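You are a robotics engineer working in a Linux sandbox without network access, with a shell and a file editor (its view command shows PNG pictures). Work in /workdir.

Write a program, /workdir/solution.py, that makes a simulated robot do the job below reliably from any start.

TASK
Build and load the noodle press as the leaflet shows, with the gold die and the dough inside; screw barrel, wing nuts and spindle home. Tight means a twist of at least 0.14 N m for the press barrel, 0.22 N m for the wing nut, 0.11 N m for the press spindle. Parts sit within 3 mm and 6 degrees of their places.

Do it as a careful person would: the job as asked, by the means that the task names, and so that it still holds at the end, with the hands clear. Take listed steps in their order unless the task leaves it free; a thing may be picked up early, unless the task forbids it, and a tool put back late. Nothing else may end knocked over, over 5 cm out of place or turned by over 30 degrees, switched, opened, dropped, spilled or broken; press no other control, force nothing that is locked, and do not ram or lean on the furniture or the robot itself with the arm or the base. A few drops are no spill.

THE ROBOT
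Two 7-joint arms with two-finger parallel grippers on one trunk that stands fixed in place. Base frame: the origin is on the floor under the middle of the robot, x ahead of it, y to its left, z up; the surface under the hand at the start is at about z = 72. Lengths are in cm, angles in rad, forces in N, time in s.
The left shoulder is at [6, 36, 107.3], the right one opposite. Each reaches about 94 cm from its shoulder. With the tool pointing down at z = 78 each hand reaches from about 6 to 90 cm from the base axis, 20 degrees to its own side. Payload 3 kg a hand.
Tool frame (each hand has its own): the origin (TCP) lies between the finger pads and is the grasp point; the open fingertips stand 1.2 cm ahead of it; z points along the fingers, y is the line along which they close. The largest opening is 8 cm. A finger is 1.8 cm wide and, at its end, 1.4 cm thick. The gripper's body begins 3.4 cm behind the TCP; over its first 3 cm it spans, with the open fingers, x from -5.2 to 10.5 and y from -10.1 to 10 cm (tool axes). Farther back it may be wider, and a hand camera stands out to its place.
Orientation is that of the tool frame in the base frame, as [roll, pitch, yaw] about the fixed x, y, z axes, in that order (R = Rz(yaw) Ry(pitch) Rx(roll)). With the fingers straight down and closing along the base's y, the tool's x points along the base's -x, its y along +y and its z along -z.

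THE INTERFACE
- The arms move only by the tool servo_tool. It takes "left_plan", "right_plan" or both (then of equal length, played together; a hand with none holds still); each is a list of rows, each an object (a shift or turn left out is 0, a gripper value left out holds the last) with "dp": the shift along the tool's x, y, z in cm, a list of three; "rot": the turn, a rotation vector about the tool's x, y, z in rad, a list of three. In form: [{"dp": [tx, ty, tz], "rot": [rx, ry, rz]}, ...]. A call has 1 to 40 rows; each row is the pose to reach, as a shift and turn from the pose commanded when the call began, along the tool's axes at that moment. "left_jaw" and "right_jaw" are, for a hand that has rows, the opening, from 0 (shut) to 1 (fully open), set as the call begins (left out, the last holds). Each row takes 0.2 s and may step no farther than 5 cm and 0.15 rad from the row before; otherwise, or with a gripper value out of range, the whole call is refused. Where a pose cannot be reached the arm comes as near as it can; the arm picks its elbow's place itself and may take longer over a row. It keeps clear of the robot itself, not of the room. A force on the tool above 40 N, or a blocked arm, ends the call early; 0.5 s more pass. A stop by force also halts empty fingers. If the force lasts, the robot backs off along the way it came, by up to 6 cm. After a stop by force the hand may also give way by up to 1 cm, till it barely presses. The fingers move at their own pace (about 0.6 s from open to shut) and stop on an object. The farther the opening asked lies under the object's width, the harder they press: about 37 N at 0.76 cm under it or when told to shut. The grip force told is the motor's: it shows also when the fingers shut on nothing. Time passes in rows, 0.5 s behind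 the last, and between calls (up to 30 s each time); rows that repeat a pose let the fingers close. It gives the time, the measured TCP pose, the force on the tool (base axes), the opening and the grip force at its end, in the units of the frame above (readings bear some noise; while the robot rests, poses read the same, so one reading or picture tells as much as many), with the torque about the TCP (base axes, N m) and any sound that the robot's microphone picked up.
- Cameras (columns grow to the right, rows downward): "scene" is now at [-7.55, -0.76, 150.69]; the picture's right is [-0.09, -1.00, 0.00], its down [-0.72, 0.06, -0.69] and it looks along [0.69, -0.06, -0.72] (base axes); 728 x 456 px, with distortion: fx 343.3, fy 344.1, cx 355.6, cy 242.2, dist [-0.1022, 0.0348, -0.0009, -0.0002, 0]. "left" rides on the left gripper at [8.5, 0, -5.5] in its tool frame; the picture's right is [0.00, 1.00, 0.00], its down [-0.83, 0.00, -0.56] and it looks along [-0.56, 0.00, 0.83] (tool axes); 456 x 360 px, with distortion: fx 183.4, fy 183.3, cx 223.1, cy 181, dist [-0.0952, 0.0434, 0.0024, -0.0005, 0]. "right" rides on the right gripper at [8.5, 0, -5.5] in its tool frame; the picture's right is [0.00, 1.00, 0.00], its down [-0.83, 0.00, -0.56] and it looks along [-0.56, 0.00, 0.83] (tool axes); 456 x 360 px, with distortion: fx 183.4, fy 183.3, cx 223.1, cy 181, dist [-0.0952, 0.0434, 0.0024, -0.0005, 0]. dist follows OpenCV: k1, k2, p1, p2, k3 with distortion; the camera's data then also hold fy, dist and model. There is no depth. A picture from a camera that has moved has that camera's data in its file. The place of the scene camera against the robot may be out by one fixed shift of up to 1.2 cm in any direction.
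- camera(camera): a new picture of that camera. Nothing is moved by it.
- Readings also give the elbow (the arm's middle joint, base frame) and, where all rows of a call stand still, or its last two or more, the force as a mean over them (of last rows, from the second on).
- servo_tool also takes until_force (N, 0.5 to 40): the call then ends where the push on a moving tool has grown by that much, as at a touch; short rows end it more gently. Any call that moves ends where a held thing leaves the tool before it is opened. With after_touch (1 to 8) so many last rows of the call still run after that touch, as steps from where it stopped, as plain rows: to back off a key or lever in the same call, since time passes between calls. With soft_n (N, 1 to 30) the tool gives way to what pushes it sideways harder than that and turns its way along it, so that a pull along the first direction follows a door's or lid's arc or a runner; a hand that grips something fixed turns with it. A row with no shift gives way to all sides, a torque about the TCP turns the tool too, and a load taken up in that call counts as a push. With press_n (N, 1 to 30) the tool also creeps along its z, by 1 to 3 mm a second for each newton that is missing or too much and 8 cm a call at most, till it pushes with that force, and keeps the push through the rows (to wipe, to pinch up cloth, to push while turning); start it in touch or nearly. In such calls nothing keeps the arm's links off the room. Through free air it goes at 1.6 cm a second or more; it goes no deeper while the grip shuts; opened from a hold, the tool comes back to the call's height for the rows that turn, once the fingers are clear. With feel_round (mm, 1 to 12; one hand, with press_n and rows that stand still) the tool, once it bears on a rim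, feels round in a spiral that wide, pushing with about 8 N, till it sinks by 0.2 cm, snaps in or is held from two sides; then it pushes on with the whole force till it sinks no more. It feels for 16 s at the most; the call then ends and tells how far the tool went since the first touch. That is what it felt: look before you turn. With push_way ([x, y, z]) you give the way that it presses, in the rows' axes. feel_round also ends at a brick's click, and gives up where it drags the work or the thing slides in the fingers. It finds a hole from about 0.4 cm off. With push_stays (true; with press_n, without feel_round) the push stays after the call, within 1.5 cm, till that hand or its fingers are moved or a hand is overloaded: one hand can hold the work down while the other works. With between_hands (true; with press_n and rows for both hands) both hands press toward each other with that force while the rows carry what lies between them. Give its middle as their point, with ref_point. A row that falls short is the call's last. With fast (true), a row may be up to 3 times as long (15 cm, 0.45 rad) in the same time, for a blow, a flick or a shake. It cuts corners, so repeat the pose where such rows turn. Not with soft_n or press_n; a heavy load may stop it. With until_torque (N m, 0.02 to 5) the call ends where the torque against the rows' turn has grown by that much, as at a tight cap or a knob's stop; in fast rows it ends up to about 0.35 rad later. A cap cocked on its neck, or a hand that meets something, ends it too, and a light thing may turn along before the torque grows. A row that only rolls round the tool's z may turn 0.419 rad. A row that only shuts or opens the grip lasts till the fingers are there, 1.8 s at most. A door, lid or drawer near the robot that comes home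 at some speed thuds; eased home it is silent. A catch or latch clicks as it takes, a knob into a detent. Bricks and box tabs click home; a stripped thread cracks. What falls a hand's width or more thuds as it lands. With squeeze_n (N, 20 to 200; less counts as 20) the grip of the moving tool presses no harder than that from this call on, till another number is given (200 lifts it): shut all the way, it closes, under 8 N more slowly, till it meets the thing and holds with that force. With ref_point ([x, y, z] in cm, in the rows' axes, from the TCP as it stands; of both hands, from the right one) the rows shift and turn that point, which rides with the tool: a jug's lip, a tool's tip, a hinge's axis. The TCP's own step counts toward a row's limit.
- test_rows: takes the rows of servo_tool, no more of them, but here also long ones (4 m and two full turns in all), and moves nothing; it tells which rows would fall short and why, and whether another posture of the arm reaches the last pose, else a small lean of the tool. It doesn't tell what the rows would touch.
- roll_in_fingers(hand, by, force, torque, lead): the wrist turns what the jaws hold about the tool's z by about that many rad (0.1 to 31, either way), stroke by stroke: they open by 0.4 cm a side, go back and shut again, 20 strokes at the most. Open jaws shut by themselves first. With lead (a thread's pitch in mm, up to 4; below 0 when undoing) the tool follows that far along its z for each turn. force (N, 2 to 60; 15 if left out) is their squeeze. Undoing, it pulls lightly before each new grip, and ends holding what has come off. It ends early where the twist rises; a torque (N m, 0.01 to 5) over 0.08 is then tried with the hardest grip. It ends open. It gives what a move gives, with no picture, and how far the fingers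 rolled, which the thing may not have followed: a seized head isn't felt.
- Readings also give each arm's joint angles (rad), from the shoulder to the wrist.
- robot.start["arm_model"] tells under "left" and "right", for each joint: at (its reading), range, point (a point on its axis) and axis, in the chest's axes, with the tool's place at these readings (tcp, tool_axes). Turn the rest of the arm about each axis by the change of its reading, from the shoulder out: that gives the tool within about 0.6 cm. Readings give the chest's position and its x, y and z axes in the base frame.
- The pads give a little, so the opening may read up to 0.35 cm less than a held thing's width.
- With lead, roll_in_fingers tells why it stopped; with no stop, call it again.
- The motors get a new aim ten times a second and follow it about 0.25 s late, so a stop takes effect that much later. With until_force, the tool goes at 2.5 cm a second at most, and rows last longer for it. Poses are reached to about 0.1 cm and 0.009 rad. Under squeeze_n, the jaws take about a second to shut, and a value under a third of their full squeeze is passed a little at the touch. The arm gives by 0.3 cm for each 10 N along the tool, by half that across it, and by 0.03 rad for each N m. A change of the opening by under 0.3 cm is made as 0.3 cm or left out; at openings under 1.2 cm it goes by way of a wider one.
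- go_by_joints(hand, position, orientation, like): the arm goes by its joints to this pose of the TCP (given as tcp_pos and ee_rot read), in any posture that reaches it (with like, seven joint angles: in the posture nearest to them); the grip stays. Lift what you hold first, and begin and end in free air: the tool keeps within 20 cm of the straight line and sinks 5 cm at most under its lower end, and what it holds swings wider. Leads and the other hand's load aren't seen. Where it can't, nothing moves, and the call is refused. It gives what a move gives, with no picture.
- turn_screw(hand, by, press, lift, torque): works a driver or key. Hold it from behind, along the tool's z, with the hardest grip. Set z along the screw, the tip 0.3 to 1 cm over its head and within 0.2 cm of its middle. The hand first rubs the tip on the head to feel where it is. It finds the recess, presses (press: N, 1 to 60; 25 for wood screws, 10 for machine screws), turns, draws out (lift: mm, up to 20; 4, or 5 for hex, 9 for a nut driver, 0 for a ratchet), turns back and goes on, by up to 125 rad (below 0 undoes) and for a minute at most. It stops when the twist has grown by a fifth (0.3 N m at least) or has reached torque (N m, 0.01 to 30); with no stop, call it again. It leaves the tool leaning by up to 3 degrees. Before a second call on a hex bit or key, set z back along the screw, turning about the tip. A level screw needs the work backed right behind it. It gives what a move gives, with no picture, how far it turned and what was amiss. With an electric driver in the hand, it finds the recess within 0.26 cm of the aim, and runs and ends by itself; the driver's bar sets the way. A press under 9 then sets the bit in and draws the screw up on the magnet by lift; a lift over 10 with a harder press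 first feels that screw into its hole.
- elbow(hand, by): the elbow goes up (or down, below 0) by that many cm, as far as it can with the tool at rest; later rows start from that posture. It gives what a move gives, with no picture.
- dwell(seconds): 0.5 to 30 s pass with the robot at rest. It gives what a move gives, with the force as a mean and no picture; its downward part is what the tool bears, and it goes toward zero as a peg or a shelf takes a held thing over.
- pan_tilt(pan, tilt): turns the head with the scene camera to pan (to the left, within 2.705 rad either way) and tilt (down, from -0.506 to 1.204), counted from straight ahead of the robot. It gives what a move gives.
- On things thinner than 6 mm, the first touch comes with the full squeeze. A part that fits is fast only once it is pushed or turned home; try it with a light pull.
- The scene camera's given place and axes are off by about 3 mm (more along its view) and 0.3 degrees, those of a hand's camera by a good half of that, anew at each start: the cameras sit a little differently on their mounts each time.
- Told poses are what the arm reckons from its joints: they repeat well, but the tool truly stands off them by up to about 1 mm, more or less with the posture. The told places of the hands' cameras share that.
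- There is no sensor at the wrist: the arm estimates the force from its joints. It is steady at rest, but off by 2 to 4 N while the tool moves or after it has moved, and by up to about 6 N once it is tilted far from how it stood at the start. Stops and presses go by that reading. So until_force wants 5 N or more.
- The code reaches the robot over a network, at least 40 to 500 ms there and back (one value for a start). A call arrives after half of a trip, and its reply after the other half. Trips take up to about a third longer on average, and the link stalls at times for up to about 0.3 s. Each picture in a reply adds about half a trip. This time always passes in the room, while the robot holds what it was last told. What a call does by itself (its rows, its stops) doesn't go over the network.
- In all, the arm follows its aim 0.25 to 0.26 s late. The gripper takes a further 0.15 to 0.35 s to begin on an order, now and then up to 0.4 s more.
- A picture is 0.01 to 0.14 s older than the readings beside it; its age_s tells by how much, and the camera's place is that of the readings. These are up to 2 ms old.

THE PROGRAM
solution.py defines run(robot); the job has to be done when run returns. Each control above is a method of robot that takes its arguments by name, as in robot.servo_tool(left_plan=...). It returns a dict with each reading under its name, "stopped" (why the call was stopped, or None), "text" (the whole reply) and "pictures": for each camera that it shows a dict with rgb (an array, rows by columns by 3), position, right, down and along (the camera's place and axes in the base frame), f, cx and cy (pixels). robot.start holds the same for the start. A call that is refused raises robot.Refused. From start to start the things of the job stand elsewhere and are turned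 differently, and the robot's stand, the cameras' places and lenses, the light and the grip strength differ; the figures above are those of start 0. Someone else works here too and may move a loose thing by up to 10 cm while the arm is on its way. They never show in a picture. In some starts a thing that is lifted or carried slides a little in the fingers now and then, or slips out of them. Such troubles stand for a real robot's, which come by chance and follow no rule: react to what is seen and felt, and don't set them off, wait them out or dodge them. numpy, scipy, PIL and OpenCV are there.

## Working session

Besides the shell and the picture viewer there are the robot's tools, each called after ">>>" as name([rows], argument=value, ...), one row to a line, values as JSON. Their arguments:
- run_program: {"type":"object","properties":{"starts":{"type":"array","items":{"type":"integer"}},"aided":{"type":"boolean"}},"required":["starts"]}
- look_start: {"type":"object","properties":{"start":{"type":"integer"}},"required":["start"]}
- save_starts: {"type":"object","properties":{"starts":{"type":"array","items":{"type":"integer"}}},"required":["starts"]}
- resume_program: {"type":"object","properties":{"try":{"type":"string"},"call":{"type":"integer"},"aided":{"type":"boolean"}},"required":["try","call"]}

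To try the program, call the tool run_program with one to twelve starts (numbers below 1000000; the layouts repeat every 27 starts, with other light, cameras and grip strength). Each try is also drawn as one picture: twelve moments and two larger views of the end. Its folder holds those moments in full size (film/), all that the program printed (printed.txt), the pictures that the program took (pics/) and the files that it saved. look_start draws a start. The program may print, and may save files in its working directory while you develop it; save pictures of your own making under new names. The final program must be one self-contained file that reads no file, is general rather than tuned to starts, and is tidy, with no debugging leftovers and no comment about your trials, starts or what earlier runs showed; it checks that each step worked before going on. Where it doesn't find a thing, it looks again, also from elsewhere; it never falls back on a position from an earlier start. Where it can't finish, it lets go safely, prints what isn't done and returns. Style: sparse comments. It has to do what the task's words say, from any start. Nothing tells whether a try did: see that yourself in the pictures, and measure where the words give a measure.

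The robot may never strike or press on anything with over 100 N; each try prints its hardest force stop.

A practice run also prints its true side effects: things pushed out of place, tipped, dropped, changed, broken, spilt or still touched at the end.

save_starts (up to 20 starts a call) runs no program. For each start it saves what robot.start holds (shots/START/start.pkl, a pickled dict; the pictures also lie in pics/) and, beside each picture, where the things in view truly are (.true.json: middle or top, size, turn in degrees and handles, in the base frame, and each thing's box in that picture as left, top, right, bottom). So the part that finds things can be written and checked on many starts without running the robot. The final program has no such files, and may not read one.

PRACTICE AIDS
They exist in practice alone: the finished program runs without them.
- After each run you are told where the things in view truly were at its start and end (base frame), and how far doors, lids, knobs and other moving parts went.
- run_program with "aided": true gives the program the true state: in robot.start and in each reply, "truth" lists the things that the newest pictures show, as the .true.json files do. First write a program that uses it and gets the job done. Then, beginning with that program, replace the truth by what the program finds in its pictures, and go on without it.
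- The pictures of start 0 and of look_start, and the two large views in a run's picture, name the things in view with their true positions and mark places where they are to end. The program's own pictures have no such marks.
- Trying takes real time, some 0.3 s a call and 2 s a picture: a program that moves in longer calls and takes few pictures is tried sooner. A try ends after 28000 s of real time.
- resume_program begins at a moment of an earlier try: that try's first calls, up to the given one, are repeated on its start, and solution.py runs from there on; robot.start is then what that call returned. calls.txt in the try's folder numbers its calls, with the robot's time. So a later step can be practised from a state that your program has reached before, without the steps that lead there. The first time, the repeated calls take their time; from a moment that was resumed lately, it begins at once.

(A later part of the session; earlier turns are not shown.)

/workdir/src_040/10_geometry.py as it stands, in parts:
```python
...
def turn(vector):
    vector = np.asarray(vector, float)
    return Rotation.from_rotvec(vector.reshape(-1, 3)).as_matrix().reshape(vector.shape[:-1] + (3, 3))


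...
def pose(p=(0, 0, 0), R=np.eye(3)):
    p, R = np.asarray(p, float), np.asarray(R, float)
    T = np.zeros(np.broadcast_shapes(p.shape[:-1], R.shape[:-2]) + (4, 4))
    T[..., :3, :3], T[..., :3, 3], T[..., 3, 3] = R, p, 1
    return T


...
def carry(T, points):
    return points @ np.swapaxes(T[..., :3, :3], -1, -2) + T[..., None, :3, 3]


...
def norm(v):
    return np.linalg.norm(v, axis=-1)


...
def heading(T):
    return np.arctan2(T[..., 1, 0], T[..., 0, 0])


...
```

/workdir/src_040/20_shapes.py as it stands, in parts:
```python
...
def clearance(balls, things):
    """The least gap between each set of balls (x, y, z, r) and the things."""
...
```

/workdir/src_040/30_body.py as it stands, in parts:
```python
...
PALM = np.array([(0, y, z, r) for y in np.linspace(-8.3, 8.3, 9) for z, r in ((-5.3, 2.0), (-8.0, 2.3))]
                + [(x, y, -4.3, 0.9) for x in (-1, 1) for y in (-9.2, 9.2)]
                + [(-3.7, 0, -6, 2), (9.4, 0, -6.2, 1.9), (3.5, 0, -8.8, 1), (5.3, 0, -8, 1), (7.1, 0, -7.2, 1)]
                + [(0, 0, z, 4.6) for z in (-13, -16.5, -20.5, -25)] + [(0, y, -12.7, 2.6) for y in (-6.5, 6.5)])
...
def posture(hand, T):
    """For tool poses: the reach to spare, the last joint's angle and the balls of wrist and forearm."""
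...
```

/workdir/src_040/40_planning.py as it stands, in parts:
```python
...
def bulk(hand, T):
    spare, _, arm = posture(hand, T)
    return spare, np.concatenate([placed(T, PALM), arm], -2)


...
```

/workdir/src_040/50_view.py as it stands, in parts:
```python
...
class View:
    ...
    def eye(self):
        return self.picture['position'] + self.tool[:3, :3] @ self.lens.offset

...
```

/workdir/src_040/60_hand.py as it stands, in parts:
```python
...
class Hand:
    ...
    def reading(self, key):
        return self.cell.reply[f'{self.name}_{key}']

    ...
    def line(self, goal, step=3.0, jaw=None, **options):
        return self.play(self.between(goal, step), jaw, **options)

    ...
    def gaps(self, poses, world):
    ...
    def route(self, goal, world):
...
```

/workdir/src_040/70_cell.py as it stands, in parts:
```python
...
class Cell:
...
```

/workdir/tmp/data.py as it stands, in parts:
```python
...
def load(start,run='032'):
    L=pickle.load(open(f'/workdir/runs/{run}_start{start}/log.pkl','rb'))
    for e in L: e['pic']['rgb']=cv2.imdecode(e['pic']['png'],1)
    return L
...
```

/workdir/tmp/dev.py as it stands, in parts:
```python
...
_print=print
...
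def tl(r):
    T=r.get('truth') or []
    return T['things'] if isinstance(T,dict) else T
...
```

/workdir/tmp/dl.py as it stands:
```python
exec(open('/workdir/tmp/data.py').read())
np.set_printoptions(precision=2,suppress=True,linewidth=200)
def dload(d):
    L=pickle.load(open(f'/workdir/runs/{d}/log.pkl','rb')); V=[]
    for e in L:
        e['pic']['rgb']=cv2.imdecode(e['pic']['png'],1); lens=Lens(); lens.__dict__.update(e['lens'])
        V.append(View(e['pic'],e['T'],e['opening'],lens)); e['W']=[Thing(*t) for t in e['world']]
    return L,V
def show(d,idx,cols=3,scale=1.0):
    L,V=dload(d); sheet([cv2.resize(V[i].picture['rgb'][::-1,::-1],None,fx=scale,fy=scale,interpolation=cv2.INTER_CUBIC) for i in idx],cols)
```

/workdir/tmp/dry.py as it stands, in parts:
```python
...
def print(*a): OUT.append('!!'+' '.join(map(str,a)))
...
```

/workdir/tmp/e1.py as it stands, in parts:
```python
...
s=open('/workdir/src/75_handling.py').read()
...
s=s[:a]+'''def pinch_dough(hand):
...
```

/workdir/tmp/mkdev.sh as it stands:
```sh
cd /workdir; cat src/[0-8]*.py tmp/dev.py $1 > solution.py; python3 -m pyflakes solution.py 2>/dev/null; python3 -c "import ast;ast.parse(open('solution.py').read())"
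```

```bash
cd /workdir && cat > tmp/t15.py <<'EOF'
import sys
exec(open('/workdir/tmp/dl.py').read())
L,V=dload('040_start7')
for i in list(range(16,21))+list(range(62,75)):
    print(i,L[i]['call'],L[i]['hand'],L[i]['T'][:3,3],[(t['centre'],t['yaw']) for t in L[i]['truth'] if t['name']=='press stand'])
R=pickle.load(open('runs/040_start7/readings.pkl','rb'))
for r in R:
    if 62<=r['call']<=73 or 300<=r['call']<=326 or 339<r['call']<345: print(r['call'],r['name'],r['hand'],r['opts'].get(r['hand']+'_plan'),r['tcp_pos'],np.round(r['ee_rot'],2),r['contact_force'],r['elbow'],np.round(r['joint angles'],2),(r['stopped'] or '')[:60])
show('040_start7',[17,28,64,66,67,70],3)
EOF
python3 tmp/t15.py
```

```text
16 61 right [ 76.02 -13.97  85.52] [([76.3, -12.8, 81.7], -91.0)]
17 64 right [89.12 -9.62 84.59] [([76.3, -12.8, 81.7], -91.0)]
18 68 right [89.14 -9.65 84.7 ] [([76.3, -12.8, 81.7], -91.0)]
19 72 right [89.13 -9.62 84.78] [([76.3, -12.8, 81.7], -91.0)]
20 77 right [ 65.81 -19.    97.4 ] [([76.3, -12.9, 81.7], -91.0)]
62 295 right [ 76.49 -10.6   91.08] [([76.6, -10.6, 81.7], -91.0)]
63 297 right [ 76.28 -10.44  91.5 ] [([76.6, -10.6, 81.7], -91.0)]
64 302 right [ 76.04 -10.32  94.04] [([76.6, -10.6, 81.7], -91.0)]
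65 305 right [65.25  4.13 84.97] [([77.1, -10.3, 81.7], -88.0)]
66 307 right [65.24  4.13 78.94] [([77.1, -10.3, 81.7], -88.0)]
67 315 right [65.25  4.11 89.99] [([77.1, -10.3, 81.7], -88.0)]
68 317 right [65.43  4.18 85.  ] [([77.1, -10.3, 81.7], -88.0)]
69 319 right [65.5   4.24 78.97] [([77.1, -10.3, 81.7], -88.0)]
70 325 right [ 76.46 -10.61  94.34] [([77.1, -10.3, 81.7], -88.0)]
71 335 right [ 75.97 -10.2   95.06] [([77.1, -10.3, 81.7], -88.0)]
72 337 right [ 77.2  -10.24  96.76] [([77.1, -10.3, 81.7], -88.0)]
73 339 right [76.09 -9.28 96.56] [([77.1, -10.3, 81.7], -88.0)]
74 340 right [76.09 -9.28 96.56] [([77.1, -10.3, 81.7], -88.0)]
62 servo_tool right 15 [89.11, -9.62, 84.69] [-3.14 -0.61  0.2 ] [2.5, 0.3, 0.3] [37.81, -29.98, 111.51] [ 0.1   1.2   0.33  1.   -0.7   0.42 -2.64] 
63 elbow right None [89.12, -9.62, 84.59] [-3.14 -0.61  0.2 ] [1.0, 1.4, -0.1] [37.3, -28.1, 112.19] [ 0.21  1.17  0.15  1.02 -0.43  0.37 -2.76] 
65 servo_tool right 3 [89.19, -9.7, 80.59] [ 3.14 -0.61  0.2 ] [2.9, 2.4, 0.4] [37.59, -27.79, 108.8] [ 0.22  1.27  0.14  0.93 -0.44  0.35 -2.76] stopped in row 3 (right hand): the arm was blocked; the comm
66 servo_tool right 2 [89.26, -9.72, 85.49] [ 3.14 -0.61  0.2 ] [1.8, -0.6, 0.0] [37.3, -28.3, 112.6] [ 0.2   1.16  0.16  1.02 -0.44  0.39 -2.76] 
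67 servo_tool right 2 [89.14, -9.65, 84.7] [-3.14 -0.61  0.2 ] [3.2, 1.6, 0.9] [37.28, -28.19, 112.2] [ 0.2   1.17  0.16  1.02 -0.44  0.38 -2.75] 
69 servo_tool right 4 [89.59, -9.29, 80.79] [-3.14 -0.63  0.2 ] [1.2, 2.0, -0.4] [37.59, -27.82, 108.01] [ 0.22  1.3   0.16  0.89 -0.45  0.35 -2.76] stopped in row 4 (right hand): the arm was blocked (hand on 
70 servo_tool right 2 [89.58, -9.44, 85.53] [-3.14 -0.62  0.2 ] [2.0, 2.5, -1.2] [37.39, -28.29, 112.13] [ 0.2   1.17  0.17  1.   -0.46  0.38 -2.75] 
71 servo_tool right 2 [89.13, -9.62, 84.78] [ 3.14 -0.61  0.2 ] [3.0, 2.1, 0.4] [37.4, -28.3, 112.21] [ 0.2   1.17  0.17  1.02 -0.46  0.38 -2.74] 
73 servo_tool right 4 [89.53, -9.36, 80.9] [-3.14 -0.63  0.2 ] [1.8, 0.3, 1.8] [37.61, -27.91, 108.2] [ 0.21  1.29  0.16  0.9  -0.47  0.35 -2.75] stopped in row 4 (right hand): the arm was blocked (hand on 
300 servo_tool right 2 [76.06, -10.3, 88.09] [-3.14  0.19  2.47] [2.8, -0.6, 3.7] [31.52, -23.9, 123.78] [ 0.48  0.79 -0.13  1.42 -0.09  0.85  1.12] 
301 servo_tool right 3 [76.04, -10.32, 94.04] [-3.14  0.18  2.47] [-0.1, -0.5, -2.3] [30.2, -24.58, 126.02] [ 0.48  0.71 -0.13  1.4  -0.09  0.96  1.11] 
303 servo_tool right 11 [65.23, 4.13, 85.01] [-3.14  0.   -1.38] [1.3, -0.2, -0.4] [32.09, -24.69, 123.31] [ 0.3   0.82  0.37  1.48 -0.34  0.9  -0.99] 
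304 elbow right None [65.25, 4.13, 84.97] [-3.14  0.   -1.38] [1.2, 0.4, 0.1] [31.09, -23.09, 123.81] [ 0.41  0.79  0.23  1.49 -0.21  0.88 -1.05] 
306 servo_tool right 4 [65.24, 4.13, 78.94] [ 3.14 -0.   -1.38] [0.2, 0.6, 0.8] [32.39, -22.1, 120.51] [ 0.43  0.9   0.21  1.46 -0.24  0.81 -1.04] 
308 servo_tool right 2 [65.32, 4.1, 79.02] [ 3.14 -0.   -1.38] [0.4, -0.6, -0.4] [32.51, -22.11, 120.5] [ 0.42  0.9   0.21  1.46 -0.24  0.81 -1.04] 
309 servo_tool right 14 [65.33, 4.09, 73.94] [ 3.14  0.   -1.37] [2.4, 0.5, 2.3] [33.5, -21.5, 117.29] [ 0.43  1.01  0.2   1.41 -0.25  0.74 -1.05] 
310 servo_tool right 2 [65.35, 4.12, 74.04] [-3.14  0.   -1.37] [2.8, 0.4, 2.9] [33.51, -21.49, 117.4] [ 0.43  1.    0.2   1.41 -0.25  0.75 -1.05] 
311 servo_tool right 2 [65.35, 4.12, 76.89] [ 3.14  0.   -1.37] [3.1, -1.0, -1.9] [32.99, -22.0, 119.3] [ 0.42  0.95  0.22  1.44 -0.24  0.78 -1.05] 
312 servo_tool right 15 [65.26, 4.09, 88.04] [-3.14  0.01 -1.37] [2.4, -0.8, 0.6] [30.2, -23.3, 125.19] [ 0.42  0.74  0.22  1.5  -0.18  0.92 -1.08] stopped in row 6 (right hand): the held thing left the tool;
313 servo_tool right 2 [65.27, 4.1, 88.08] [-3.14  0.01 -1.37] [2.1, -0.3, 0.6] [30.2, -23.3, 125.19] [ 0.42  0.74  0.22  1.49 -0.18  0.92 -1.08] 
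314 servo_tool right 1 [65.25, 4.11, 89.99] [-3.14  0.01 -1.37] [1.9, 0.0, -1.5] [29.71, -23.61, 126.02] [ 0.41  0.71  0.23  1.49 -0.18  0.96 -1.08] 
316 servo_tool right 3 [65.43, 4.18, 85.0] [-3.14 -0.   -1.37] [1.4, -0.6, 1.2] [31.01, -22.71, 123.61] [ 0.43  0.8   0.22  1.48 -0.2   0.89 -1.07] 
318 servo_tool right 4 [65.5, 4.24, 78.97] [-3.14  0.   -1.37] [1.8, -1.0, 0.5] [32.4, -21.99, 120.43] [ 0.43  0.91  0.2   1.45 -0.22  0.8  -1.06] 
320 servo_tool right 2 [65.49, 4.23, 78.92] [ 3.14 -0.   -1.37] [2.3, -1.5, 0.9] [32.39, -21.89, 120.3] [ 0.44  0.91  0.2   1.44 -0.22  0.81 -1.06] 
321 servo_tool right 14 [65.4, 4.22, 74.02] [ 3.14  0.   -1.37] [1.1, -0.2, 1.6] [33.4, -21.31, 117.3] [ 0.44  1.01  0.19  1.41 -0.23  0.75 -1.06] 
322 servo_tool right 2 [65.38, 4.22, 74.0] [ 3.14  0.   -1.37] [1.1, -0.1, 2.0] [33.4, -21.31, 117.3] [ 0.44  1.01  0.19  1.41 -0.23  0.75 -1.06] 
323 servo_tool right 2 [65.37, 4.18, 77.01] [ 3.14  0.   -1.37] [2.2, 0.3, -2.9] [32.8, -21.82, 119.31] [ 0.43  0.94  0.2   1.44 -0.23  0.78 -1.06] 
324 servo_tool right 15 [76.46, -10.61, 94.34] [-3.14  0.   -1.59] [1.1, 1.3, -1.5] [32.91, -28.4, 124.19] [ 0.22  0.78  0.18  1.25 -0.13  1.12 -1.14] 
326 servo_tool right 2 [76.44, -10.6, 92.66] [ 3.14  0.01 -1.61] [1.9, 0.6, 0.0] [33.21, -28.41, 123.7] [ 0.22  0.79  0.18  1.27 -0.13  1.09 -1.13] 
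341 servo_tool right 1 [76.05, -9.34, 98.03] [-3.14 -0.2  -0.79] [0.7, -1.2, 0.8] [31.3, -28.09, 126.39] [ 0.22  0.7   0.25  1.32 -0.38  1.1  -1.77] 
342 servo_tool right 8 [76.09, -9.38, 98.07] [-3.09  0.18  2.65] [1.6, 0.7, 1.9] [29.41, -23.8, 126.51] [ 0.54  0.69 -0.2   1.33 -0.06  1.05  0.92] 
343 servo_tool right 15 [69.54, -16.82, 87.81] [ 3.06 -0.88  1.58] [-6.0, 6.8, 29.3] [30.5, -33.59, 128.69] [0.08 0.6  0.06 1.83 1.18 0.91 0.86] 
344 servo_tool right 2 [69.75, -16.89, 88.02] [ 3.07 -0.88  1.57] [-2.7, 2.0, 8.2] [30.51, -33.7, 128.71] [0.07 0.6  0.07 1.83 1.17 0.92 0.87] stopped in row 2 (right hand): the force on the tool passed 
```

View /workdir/tmp/v.png

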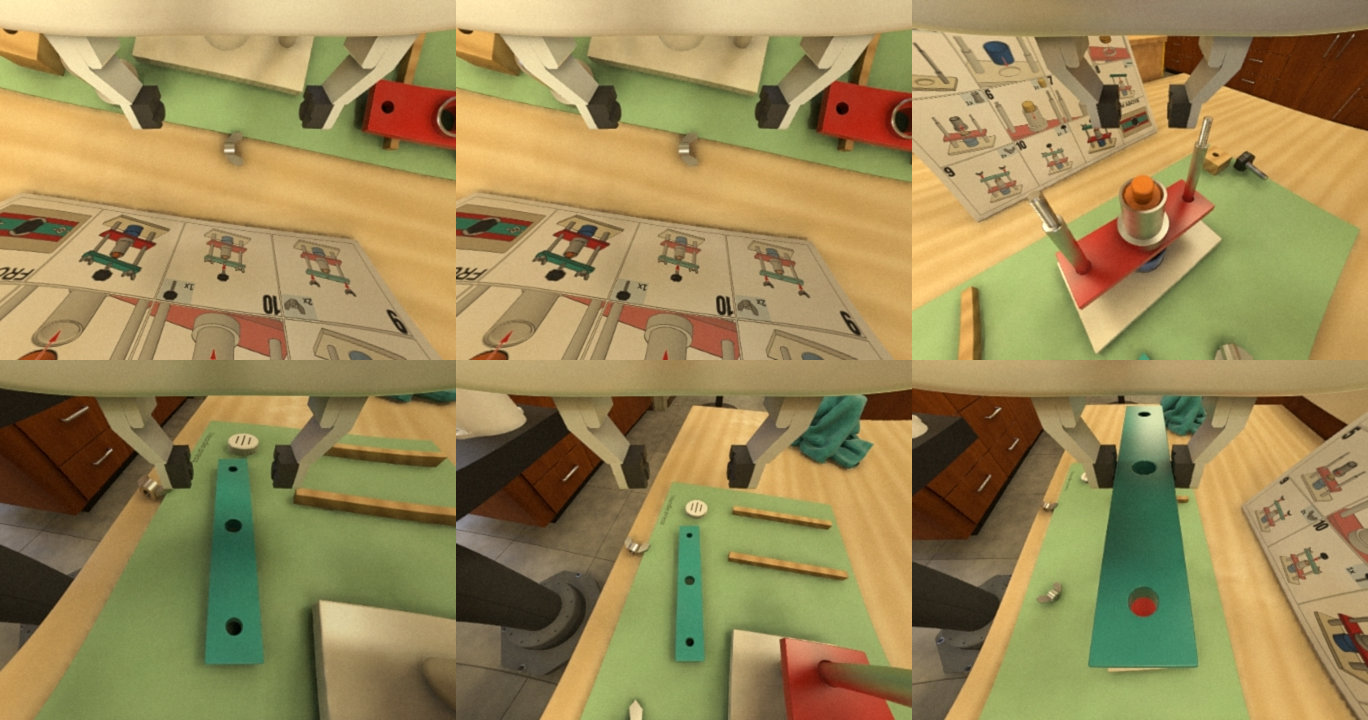

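```bash
cd /workdir && cat > tmp/t16.py <<'EOF'
import sys
exec(open('/workdir/tmp/dl.py').read())
L,V=dload('040_start7')
R={r['call']:r for r in pickle.load(open('runs/040_start7/readings.pkl','rb'))}
def TT(r): return pose(r['tcp_pos'],Rotation.from_euler('xyz',r['ee_rot']).as_matrix())
st=pickle.load(open('shots/7/start.pkl','rb')); AM=st['arm_model']
def fk(hand,q):
    m=AM[hand]; J=m['joints'] if isinstance(m,dict) and 'joints' in m else m
    T=np.eye(4); pts=[]
    for j,a in zip(J,q):
        p=np.array(j['point'],float); pts.append((carry(T,p[None])[0]+[0,0,107.3],T[:3,:3]@j['axis']))
        T=T@pose(p,turn(np.array(j['axis'])*(a-j['at'])))@pose(-p)
    return pts
print(AM['right'].keys() if isinstance(AM['right'],dict) else type(AM['right']))
class C: 
    def __init__(s,r): s.reply={'right_'+k:r[k] for k in ('tcp_pos','ee_rot','joint angles','opening')}
for c,v in ((65,17),(69,18),(73,19)):
    r=R[c]; W=L[v]['W']; T=TT(r)
    spare,balls=bulk('right',T[None]); g=np.array([[clearance(b[None,None],[t])[0] for b in balls[0]] for t in W])
    i,j=np.unravel_index(g.argmin(),g.shape); print(c,'min gap',g.min(),W[i].kind,j,len(PALM),balls[0][j],'spare',spare,'roll',posture('right',T)[1],r['joint angles'][6])
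    print([ (t.kind,round(g[k].min(),1)) for k,t in enumerate(W) if g[k].min()<3])
    for p,a in fk('right',r['joint angles'])[3:]: print('   ',p,a)
    print(balls[0][len(PALM):])
h=Hand(C(R[301]),'right'); W=L[64]['W']
rows=h.route(TT(R[303]),W)
for T in rows:
    sp,bg,g=h.gaps(T[None],W); print(T[:3,3],'%.2f'%heading(T),bg,g)
EOF
python3 tmp/t16.py
```

```text
dict_keys(['at', 'range', 'point', 'axis', 'slides', 'tcp', 'tool_axes'])
65 min gap 1.41082664438684 stand 34 33 [ 71.01 -15.2   92.64   5.4 ] spare [1.97] roll -2.93284091980762 -2.758
[('stand', np.float64(1.4))]Traceback (most recent call last):
  File "/workdir/tmp/t16.py", line 22, in <module>
    for p,a in fk('right',r['joint angles'])[3:]: print('   ',p,a)
               ~~^^^^^^^^^^^^^^^^^^^^^^^^^^^
  File "/workdir/tmp/t16.py", line 11, in fk
    p=np.array(j['point'],float); pts.append((carry(T,p[None])[0]+[0,0,107.3],T[:3,:3]@j['axis']))
               ~^^^^^^^^^
TypeError: string indices must be integers, not 'str'
```

```bash
cd /workdir && python3 - <<'EOF'
s=open('tmp/t16.py').read()
s=s.replace("m=AM[hand]; J=m['joints'] if isinstance(m,dict) and 'joints' in m else m","m=AM[hand]; J=[dict(point=p,axis=a,at=t) for p,a,t in zip(m['point'],m['axis'],m['at'])]")
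open('tmp/t16.py','w').write(s)
EOF
python3 tmp/t16.py; grep -n "blocked" runs/*/log.txt | cut -c1-160 | head -20
```

```text
dict_keys(['at', 'range', 'point', 'axis', 'slides', 'tcp', 'tool_axes'])
65 min gap 1.41082664438684 stand 34 33 [ 71.01 -15.2   92.64   5.4 ] spare [1.97] roll -2.93284091980762 -2.758
[('stand', np.float64(1.4))]
    [ 37.59 -27.86 108.8 ] [-0.25  0.96  0.14]
    [ 71.7  -16.59  92.91] [ 0.76  0.28 -0.59]
    [ 71.7  -16.59  92.91] [-0.48  0.85 -0.22]
    [ 83.62 -10.83  88.8 ] [ 0.56  0.11 -0.82]
[[ 74.3  -13.61  95.11   5.  ]
 [ 71.01 -15.2   92.64   5.4 ]
 [ 69.58 -11.49  92.17   5.6 ]
 [ 68.14  -7.79  91.7    5.2 ]
 [ 63.39  -8.79  95.24   3.6 ]
 [ 59.58 -10.01  98.24   3.4 ]
 [ 55.91 -13.79 102.13   4.4 ]
 [ 53.48 -20.81 106.44   6.2 ]
 [ 47.39 -22.76 111.24   6.2 ]]
69 min gap 1.3931932678408083 stand 34 33 [ 71.22 -14.94  92.48   5.4 ] spare [1.67] roll -2.932156511224878 -2.756
[('stand', np.float64(1.4))]
    [ 37.6  -27.79 108.  ] [-0.25  0.96  0.15]
    [ 71.92 -16.38  92.68] [ 0.77  0.29 -0.57]
    [ 71.92 -16.38  92.68] [-0.48  0.85 -0.22]
    [ 83.88 -10.54  88.82] [ 0.58  0.12 -0.81]
[[ 74.45 -13.35  95.01   5.  ]
 [ 71.22 -14.94  92.48   5.4 ]
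 [ 69.78 -11.24  92.     5.6 ]
 [ 68.34  -7.54  91.52   5.2 ]
 [ 63.54  -8.56  94.99   3.6 ]
 [ 59.69  -9.81  97.93   3.4 ]
 [ 55.97 -13.61 101.75   4.4 ]
 [ 53.51 -20.66 105.99   6.2 ]
 [ 47.35 -22.65 110.69   6.2 ]]
73 min gap 1.4232410406841405 stand 34 33 [ 71.16 -15.    92.59   5.4 ] spare [1.77] roll -2.934806328824728 -2.751
[('stand', np.float64(1.4))]
    [ 37.63 -27.91 108.24] [-0.25  0.96  0.16]
    [ 71.9  -16.46  92.85] [ 0.76  0.29 -0.57]
    [ 71.9  -16.46  92.85] [-0.49  0.84 -0.22]
    [ 83.82 -10.53  88.99] [ 0.58  0.12 -0.81]
[[ 74.39 -13.41  95.12   5.  ]
 [ 71.16 -15.    92.59   5.4 ]
 [ 69.72 -11.3   92.11   5.6 ]
 [ 68.27  -7.6   91.62   5.2 ]
 [ 63.49  -8.62  95.11   3.6 ]
 [ 59.65  -9.86  98.06   3.4 ]
 [ 55.94 -13.66 101.91   4.4 ]
 [ 53.5  -20.69 106.18   6.2 ]
 [ 47.36 -22.67 110.91   6.2 ]]
[ 76.04 -10.32  94.04] 2.83 [3.] [3.]
[ 76.04 -10.32  94.04] -3.08 [3.] [3.]
[ 76.04 -10.32  94.04] -2.72 [3.] [3.]
[ 76.04 -10.32  94.04] -2.37 [3.] [3.]
[ 76.04 -10.32  94.04] -2.01 [3.] [3.]
[74.24 -7.91 92.54] -1.91 [3.] [3.]
[72.44 -5.5  91.03] -1.80 [3.] [1.84]
[70.64 -3.1  89.53] -1.69 [2.43] [2.1]
[68.83 -0.69 88.02] -1.59 [1.85] [1.85]
[67.03  1.72 86.52] -1.48 [3.] [3.]
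[65.23  4.13 85.01] -1.38 [3.] [3.]
runs/036_start17/log.txt:630:   > stop: stopped in row 2 (right hand): the arm was blocked (forearm on something outside); the commanded pose is now the measure
runs/036_start17/log.txt:637:   > stop: stopped in row 2 (right hand): the arm was blocked (forearm on something outside); the commanded pose is now the measure
runs/036_start17/log.txt:644:   > stop: stopped in row 2 (right hand): the arm was blocked (forearm on something outside); the commanded pose is now the measure
runs/036_start17/log.txt:653:   > stop: stopped in row 3 (right hand): the arm was blocked (forearm on something outside); the commanded pose is now the measure
runs/036_start17/log.txt:660:   > stop: stopped in row 2 (right hand): the arm was blocked (forearm on something outside); the commanded pose is now the measure
runs/036_start17/log.txt:669:   > stop: stopped in row 2 (right hand): the arm was blocked (forearm on something outside); the commanded pose is now the measure
runs/036_start17/log.txt:676:   > stop: stopped in row 2 (right hand): the arm was blocked (forearm on something outside); the commanded pose is now the measure
runs/036_start4/log.txt:19:   > stop: stopped in row 12 (right hand): the arm was blocked (hand on something outside); the commanded pose is now the measured on
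runs/036_start4/log.txt:20:   > stop: stopped in row 5 (right hand): the arm was blocked (hand on something outside); the commanded pose is now the measured one
runs/036_start4/log.txt:21:   > stop: stopped in row 6 (right hand): the arm was blocked (hand on something outside); the commanded pose is now the measured one
runs/036_start4/log.txt:27:   > stop: stopped in row 12 (right hand): the arm was blocked (hand on something outside); the commanded pose is now the measured on
runs/036_start4/log.txt:28:   > stop: stopped in row 5 (right hand): the arm was blocked (hand on something outside); the commanded pose is now the measured one
runs/036_start4/log.txt:29:   > stop: stopped in row 6 (right hand): the arm was blocked (hand on something outside); the commanded pose is now the measured one
runs/036_start4/log.txt:35:   > stop: stopped in row 11 (right hand): the arm was blocked (hand on something outside); the commanded pose is now the measured on
runs/036_start4/log.txt:36:   > stop: stopped in row 5 (right hand): the arm was blocked (hand on something outside); the commanded pose is now the measured one
runs/036_start4/log.txt:37:   > stop: stopped in row 5 (right hand): the arm was blocked (hand on something outside); the commanded pose is now the measured one
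runs/039_start4/log.txt:33:   > stop: stopped in row 7 (right hand): the arm was blocked (hand on something outside); the commanded pose is now the measured one
runs/039_start4/log.txt:34:   > stop: stopped in row 5 (right hand): the arm was blocked; the commanded pose is now the measured one
runs/039_start4/log.txt:35:   > stop: stopped in row 6 (right hand): the arm was blocked (hand on something outside); the commanded pose is now the measured one
runs/039_start4/log.txt:54:   > stop: stopped in row 8 (right hand): the arm was blocked (hand on something outside); the commanded pose is now the measured one
```

```bash
cd /workdir && sed -n 298,308p runs/040_start7/calls.txt | cut -c1-400; cat > solution.py <<'EOF'
import numpy as np
def st(robot):
    r=robot.camera(camera='scene'); T=r.get('truth') or []
    T=T['things'] if isinstance(T,dict) else T
    print([(t['name'][-6:],t['centre'],t['yaw']) for t in T if t['name'] in('press stand','wing nut','press yoke','press spindle')])
def run(robot):
    st(robot)
EOF
```

```text
298 563.0 s servo_tool
299 565.6 s servo_tool
300 566.9 s servo_tool
301 568.1 s servo_tool
302 568.1 s camera
303 571.3 s servo_tool
304 572.3 s elbow
305 572.4 s camera
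306 574.8 s servo_tool
307 574.8 s camera
308 577.4 s servo_tool
```

>>> resume_program(try="runs/040_start7", call=303, aided=true)

```text
start 7: the program ran to its end; ended at 571 s after 1 calls; force stops 0; side effects: none; picture: runs/049_start7/film.png
truly, at the start (base frame, cm): press bridge middle [82.0, 13.5, 74.6], turned -90.0 degrees; round-hole die middle [62.7, -3.7, 73.1], turned 148.0 degrees; noodle cup middle [63.5, -40.7, 74.3], turned 12.0 degrees; noodle dough roll middle [58.5, -31.3, 74.2], turned -34.0 degrees; piston middle [56.6, -19.7, 73.8], turned -100.0 degrees; press yoke middle [65.3, 4.1, 73.2], turned 101.0 degrees; press barrel middle [84.8, -24.1, 75.5], turned 6.0 degrees; wing nut middle [89.7, -9.3, 72.8], turned -167.0 degrees; wing nut middle [56.5, 8.1, 72.8], turned 170.0 degrees; press spindle middle [75.6, -37.4, 74.5], turned 77.0 degrees; ribbon die middle [64.0, 17.0, 73.1], turned -90.0 degrees; noodle press kit board middle [73.0, -8.0, 73.7], turned -90.0 degrees; press stand middle [77.5, -8.0, 81.7], turned -90.0 degrees
truly, at the end (base frame, cm): press bridge middle [77.1, -10.2, 80.0], turned 92.0 degrees; round-hole die middle [77.1, -10.2, 80.7], turned 106.0 degrees; noodle cup middle [77.1, -10.3, 75.4], turned 36.0 degrees; noodle dough roll middle [77.2, -10.3, 82.8], turned 0.0 degrees; piston middle [77.0, -10.1, 86.2], turned -92.0 degrees; press yoke middle [65.3, 4.1, 73.2], turned 101.0 degrees; press barrel middle [77.1, -10.2, 83.2], turned 47.0 degrees; wing nut middle [62.7, -10.8, 73.4], turned -120.0 degrees; wing nut middle [56.5, 8.1, 72.8], turned 170.0 degrees; press spindle middle [75.6, -37.4, 74.5], turned 77.0 degrees; ribbon die middle [64.0, 17.0, 73.1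], turned -90.0 degrees; noodle press kit board middle [73.0, -8.0, 73.7], turned -90.0 degrees; press stand middle [77.1, -10.3, 81.7], turned -88.0 degrees
truly, parts that move: pasta roller crank turns from 0 (shut) to 360 (open) degrees: -0 at the start, -0 to -0 on the way, -0 at the end
[('s yoke', [65.3, 4.1, 73.2], 101.0), ('ng nut', [62.7, -10.8, 73.4], -120.0), ('ng nut', [56.5, 8.1, 72.8], 170.0), ('pindle', [75.6, -37.4, 74.5], 77.0), (' stand', [77.1, -10.3, 81.7], -88.0)]
```

```bash
cd /workdir && cat > tmp/x_d.py <<'EOF'
import pickle
def st(robot):
    r=robot.camera(camera='scene')
    return [(t['centre'],t['yaw']) for t in tl(r) if t['name'] in('press stand',)]
def run(robot):
    cell=Cell(robot); h=cell.hands['right']
    P=[([76.04,-10.32,94.04],2.83),([76.04,-10.32,94.04],-3.08),([76.04,-10.32,94.04],-2.72),([76.04,-10.32,94.04],-2.37),([76.04,-10.32,94.04],-2.01)]
    rows=np.array(ROWS)
    for T in rows:
        s=h.line(T); _print(h.p,np.round(h.reading('ee_rot'),2),np.round(h.reading('joint angles'),2),h.reading('contact_force'),h.opening,s,st(robot))
EOF
cat >> tmp/t16.py <<'EOF'
open('tmp/rows.py','w').write('ROWS=%r\n'%rows.round(5).tolist())
EOF
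python3 tmp/t16.py > /dev/null; cat tmp/rows.py tmp/x_d.py > tmp/x.py; bash tmp/mkdev.sh tmp/x.py; python3 - <<'EOF'
import pickle
R={r['call']:r for r in pickle.load(open('/workdir/runs/040_start7/readings.pkl','rb'))}
for c in (300,301,303): print(R[c])
EOF
```

```text
{'call': 300, 'name': 'servo_tool', 'time': 566.9, 'stopped': None, 'opts': {'right_plan': 2, 'right_jaw': 0.33499999999999996}, 'hand': 'right', 'tcp_pos': [76.06, -10.3, 88.09], 'ee_rot': [-3.14, 0.187, 2.468], 'joint angles': [0.482, 0.789, -0.133, 1.421, -0.093, 0.85, 1.124], 'elbow': [31.52, -23.9, 123.78], 'contact_force': [2.8, -0.6, 3.7], 'ft_torque': [0.37, 0.45, 0.18], 'opening': 2.69, 'grasp_force': 0.0}
{'call': 301, 'name': 'servo_tool', 'time': 568.1, 'stopped': None, 'opts': {'right_plan': 3}, 'hand': 'right', 'tcp_pos': [76.04, -10.32, 94.04], 'ee_rot': [-3.138, 0.18, 2.468], 'joint angles': [0.482, 0.707, -0.133, 1.398, -0.087, 0.956, 1.107], 'elbow': [30.2, -24.58, 126.02], 'contact_force': [-0.1, -0.5, -2.3], 'ft_torque': [0.49, -0.07, 0.14], 'opening': 2.69, 'grasp_force': 0.0}
{'call': 303, 'name': 'servo_tool', 'time': 571.3, 'stopped': None, 'opts': {'right_plan': 11, 'right_jaw': 1.0}, 'hand': 'right', 'tcp_pos': [65.23, 4.13, 85.01], 'ee_rot': [-3.14, 0.002, -1.375], 'joint angles': [0.304, 0.817, 0.368, 1.485, -0.34, 0.901, -0.988], 'elbow': [32.09, -24.69, 123.31], 'contact_force': [1.3, -0.2, -0.4], 'ft_torque': [0.24, 0.03, 0.27], 'opening': 8.0, 'grasp_force': 0.1}
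```

>>> resume_program(try="runs/040_start7", call=302, aided=true)

```text
start 7: the program ran to its end; ended at 581 s after 22 calls; force stops 0; side effects: none; picture: runs/050_start7/film.png
truly, at the start (base frame, cm): press bridge middle [82.0, 13.5, 74.6], turned -90.0 degrees; round-hole die middle [62.7, -3.7, 73.1], turned 148.0 degrees; noodle cup middle [63.5, -40.7, 74.3], turned 12.0 degrees; noodle dough roll middle [58.5, -31.3, 74.2], turned -34.0 degrees; piston middle [56.6, -19.7, 73.8], turned -100.0 degrees; press yoke middle [65.3, 4.1, 73.2], turned 101.0 degrees; press barrel middle [84.8, -24.1, 75.5], turned 6.0 degrees; wing nut middle [89.7, -9.3, 72.8], turned -167.0 degrees; wing nut middle [56.5, 8.1, 72.8], turned 170.0 degrees; press spindle middle [75.6, -37.4, 74.5], turned 77.0 degrees; ribbon die middle [64.0, 17.0, 73.1], turned -90.0 degrees; noodle press kit board middle [73.0, -8.0, 73.7], turned -90.0 degrees; press stand middle [77.5, -8.0, 81.7], turned -90.0 degrees
truly, at the end (base frame, cm): press bridge middle [76.6, -10.6, 80.0], turned 88.0 degrees; round-hole die middle [76.6, -10.6, 80.7], turned 103.0 degrees; noodle cup middle [76.6, -10.7, 75.4], turned 33.0 degrees; noodle dough roll middle [76.4, -10.6, 82.8], turned -9.0 degrees; piston middle [76.5, -10.5, 86.2], turned -95.0 degrees; press yoke middle [65.3, 4.1, 73.2], turned 101.0 degrees; press barrel middle [76.6, -10.6, 83.2], turned 43.0 degrees; wing nut middle [62.7, -10.8, 73.4], turned -120.0 degrees; wing nut middle [56.5, 8.1, 72.8], turned 170.0 degrees; press spindle middle [75.6, -37.4, 74.5], turned 77.0 degrees; ribbon die middle [64.0, 17.0, 73.1], turned -90.0 degrees; noodle press kit board middle [73.0,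 -8.0, 73.7], turned -90.0 degrees; press stand middle [76.6, -10.6, 81.7], turned -91.0 degrees
truly, parts that move: pasta roller crank turns from 0 (shut) to 360 (open) degrees: -0 at the start, -0 to -0 on the way, -0 at the end
[ 76.03 -10.26  94.09] [-3.07  0.17  2.84] [ 0.44  0.7  -0.07  1.4  -0.14  0.96  0.77] [2.4, -0.8, -1.8] 2.69 None [([76.6, -10.6, 81.7], -91.0)]
[ 76.07 -10.41  94.04] [-3.02  0.13 -3.09] [ 0.39  0.7  -0.01  1.4  -0.18  0.96  0.43] [2.6, 1.1, 0.1] 2.69 None [([76.6, -10.6, 81.7], -91.0)]
[ 76.04 -10.3   94.08] [-2.98  0.08 -2.72] [ 0.34  0.7   0.05  1.4  -0.23  0.96  0.1 ] [2.8, 0.9, 0.8] 2.69 None [([76.6, -10.6, 81.7], -91.0)]
[ 76.08 -10.27  94.03] [-2.96  0.02 -2.37] [ 0.3   0.71  0.11  1.38 -0.28  0.98 -0.24] [0.2, -1.8, 1.8] 2.69 None [([76.6, -10.6, 81.7], -91.0)]
[ 75.99 -10.35  94.  ] [-2.97 -0.04 -2.01] [ 0.25  0.71  0.18  1.39 -0.32  0.98 -0.58] [0.7, -0.1, -0.6] 2.69 None [([76.6, -10.6, 81.7], -91.0)]
[74.25 -7.92 92.54] [-3.   -0.05 -1.91] [ 0.26  0.72  0.2   1.42 -0.33  0.97 -0.65] [2.3, 0.2, 1.2] 2.69 None [([76.6, -10.6, 81.7], -91.0)]
[72.47 -5.46 91.09] [-3.03 -0.06 -1.8 ] [ 0.27  0.73  0.23  1.44 -0.33  0.96 -0.7 ] [2.2, -1.1, 2.3] 2.69 None [([76.6, -10.6, 81.7], -91.0)]
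[70.63 -3.1  89.45] [-3.06 -0.05 -1.69] [ 0.27  0.74  0.27  1.47 -0.33  0.94 -0.79] [3.9, -2.0, 1.1] 2.69 None [([76.6, -10.6, 81.7], -91.0)]
[68.82 -0.71 88.05] [-3.1  -0.04 -1.59] [ 0.28  0.76  0.3   1.48 -0.33  0.93 -0.85] [0.1, -1.0, 0.1] 2.69 None [([76.6, -10.6, 81.7], -91.0)]
[67.01  1.76 86.51] [-3.12 -0.01 -1.48] [ 0.29  0.79  0.34  1.48 -0.33  0.92 -0.92] [2.8, -1.0, 1.2] 2.69 None [([76.6, -10.6, 81.7], -91.0)]
[65.32  4.15 85.04] [-3.14 -0.   -1.38] [ 0.31  0.82  0.37  1.48 -0.34  0.9  -0.98] [1.7, 0.3, 1.7] 2.69 None [([76.6, -10.6, 81.7], -91.0)]
```

```bash
cd /workdir && cat > tmp/t17.py <<'EOF'
import sys
exec(open('/workdir/tmp/dl.py').read())
st=pickle.load(open('shots/7/start.pkl','rb')); AM=st['arm_model']
def fk(hand,q):
    m=AM[hand]; T=np.eye(4); pts=[]
    for p,ax,at,a in zip(m['point'],m['axis'],m['at'],q):
        p=np.array(p,float); pts.append(carry(T,p[None])[0]+[0,0,107.3])
        T=T@pose(p,turn(np.array(ax)*(a-at)))@pose(-p)
    return pts
rows=[]
for f in glob.glob('runs/040_start*/readings.pkl'):
    for r in pickle.load(open(f,'rb'))[::2]:
        if not r['hand']: continue
        T=pose(r['tcp_pos'],Rotation.from_euler('xyz',r['ee_rot']).as_matrix()); sp,roll,b=posture(r['hand'],T)
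        P=fk(r['hand'],r['joint angles']); w=P[5]
        if w[2]<99: rows.append((norm(w-b[1,:3]),np.degrees(np.arccos(-T[2,2])),r['joint angles'][5],sp,w[2],abs(np.sin(r['joint angles'][1])*np.sin(r['joint angles'][2])),roll-r['joint angles'][6]))
A=np.array(rows); print(len(A))
for lo,hi in ((-1,0.2),(0.2,0.4),(0.4,0.6),(0.6,0.8),(0.8,1.2),(1.2,3)):
    s=A[(A[:,2]>lo)&(A[:,2]<=hi)]
    if len(s): print('j6',lo,hi,len(s),np.percentile(s[:,0],[50,80,95,100]))
for lo,hi in ((-1,5),(5,20),(20,35),(35,60)):
    s=A[(A[:,1]>lo)&(A[:,1]<=hi)]
    if len(s): print('lean',lo,hi,len(s),np.percentile(s[:,0],[50,80,95,100]))
for lo,hi in ((-1,.08),(.08,.16),(.16,.24),(.24,1)):
    s=A[(A[:,5]>lo)&(A[:,5]<=hi)]
    if len(s): print('elbow',lo,hi,len(s),np.percentile(s[:,0],[50,80,95,100]))
EOF
python3 tmp/t17.py; grep -n "> stop" runs/040_start*/log.txt runs/039_start*/log.txt | grep -v "left the tool\|torque\|sank\|feel\|felt" | cut -c1-190
```

```text
547
j6 -1 0.2 65 [ 4.19  5.9   8.38 17.65]
j6 0.2 0.4 89 [1.91 3.71 5.01 6.02]
j6 0.4 0.6 140 [1.23 2.03 3.59 4.39]
j6 0.6 0.8 132 [1.03 1.87 2.36 3.67]
j6 0.8 1.2 110 [0.61 1.06 1.56 3.49]
j6 1.2 3 11 [0.99 1.22 1.58 1.59]
lean -1 5 239 [0.74 1.5  2.09 2.95]
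lean 5 20 77 [0.73 1.29 2.21 2.58]
lean 20 35 105 [1.57 3.35 6.06 7.5 ]
lean 35 60 126 [ 2.36  4.37  5.94 17.65]
elbow -1 0.08 153 [ 0.47  0.79  3.43 17.65]
elbow 0.08 0.16 155 [ 1.07  1.9   4.41 17.63]
elbow 0.16 0.24 150 [1.43 2.6  5.38 7.5 ]
elbow 0.24 1 89 [2.25 4.46 5.8  8.6 ]
runs/040_start24/log.txt:25:   > stop: stopped in row 11 (right hand): the arm was blocked; the commanded pose is now the measured one
runs/040_start24/log.txt:26:   > stop: stopped in row 7 (right hand): the arm was blocked (hand on something outside); the commanded pose is now the measured one
runs/040_start24/log.txt:27:   > stop: stopped in row 7 (right hand): the arm was blocked (hand on something outside); the commanded pose is now the measured one
runs/040_start24/log.txt:32:   > stop: stopped in row 11 (right hand): the arm was blocked (hand on something outside); the commanded pose is now the measured one
runs/040_start24/log.txt:33:   > stop: stopped in row 6 (right hand): the arm was blocked (hand on something outside); the commanded pose is now the measured one
runs/040_start24/log.txt:34:   > stop: stopped in row 6 (right hand): the arm was blocked (hand on something outside); the commanded pose is now the measured one
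runs/040_start24/log.txt:39:   > stop: stopped in row 10 (right hand): the arm was blocked (hand on something outside); the commanded pose is now the measured one
runs/040_start24/log.txt:40:   > stop: stopped in row 8 (right hand): the arm was blocked (hand on something outside); the commanded pose is now the measured one
runs/040_start24/log.txt:41:   > stop: stopped in row 6 (right hand): the arm was blocked (hand on something outside); the commanded pose is now the measured one
runs/040_start7/log.txt:28:   > stop: stopped in row 3 (right hand): the arm was blocked; the commanded pose is now the measured one
runs/040_start7/log.txt:31:   > stop: stopped in row 4 (right hand): the arm was blocked (hand on something outside); the commanded pose is now the measured one
runs/040_start7/log.txt:34:   > stop: stopped in row 4 (right hand): the arm was blocked (hand on something outside); the commanded pose is now the measured one
runs/040_start7/log.txt:185:   > stop: stopped in row 2 (right hand): the force on the tool passed its limit at 51 N (the readings are from after the stop); the commanded pose is now the mea
runs/040_start8/log.txt:41:   > stop: stopped in row 2 (right hand): the force on the tool passed its limit at 40 N (the readings are from after the stop); the commanded pose is now the meas
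runs/039_start21/log.txt:36:   > stop: stopped in row 8 (right hand): the force on the tool passed its limit at 40 N (the readings are from after the stop); the commanded pose is now the mea
runs/039_start21/log.txt:96:   > stop: stopped in row 5 (right hand): the force on the tool passed its limit at 40 N (the readings are from after the stop); the commanded pose is now the mea
runs/039_start4/log.txt:33:   > stop: stopped in row 7 (right hand): the arm was blocked (hand on something outside); the commanded pose is now the measured one
runs/039_start4/log.txt:34:   > stop: stopped in row 5 (right hand): the arm was blocked; the commanded pose is now the measured one
runs/039_start4/log.txt:35:   > stop: stopped in row 6 (right hand): the arm was blocked (hand on something outside); the commanded pose is now the measured one
runs/039_start4/log.txt:54:   > stop: stopped in row 8 (right hand): the arm was blocked (hand on something outside); the commanded pose is now the measured one
runs/039_start4/log.txt:55:   > stop: stopped in row 4 (right hand): the arm was blocked; the commanded pose is now the measured one
runs/039_start4/log.txt:56:   > stop: stopped in row 6 (right hand): the arm was blocked (hand on something outside); the commanded pose is now the measured one
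runs/039_start4/log.txt:62:   > stop: stopped in row 1 (right hand): the arm was blocked (hand on something outside); the commanded pose is now the measured one
runs/039_start8/log.txt:209:   > stop: stopped in row 6 (left hand): the force on the tool passed its limit at 40 N (the readings are from after the stop); the commanded pose is now the meas
runs/039_start8/log.txt:291:   > stop: stopped in row 7 (left hand): the force on the tool passed its limit at 40 N (the readings are from after the stop); the commanded pose is now the meas
runs/039_start8/log.txt:344:   > stop: stopped in row 17 (left hand): the force on the tool passed its limit at 40 N (the readings are from after the stop); the commanded pose is now the mea
```

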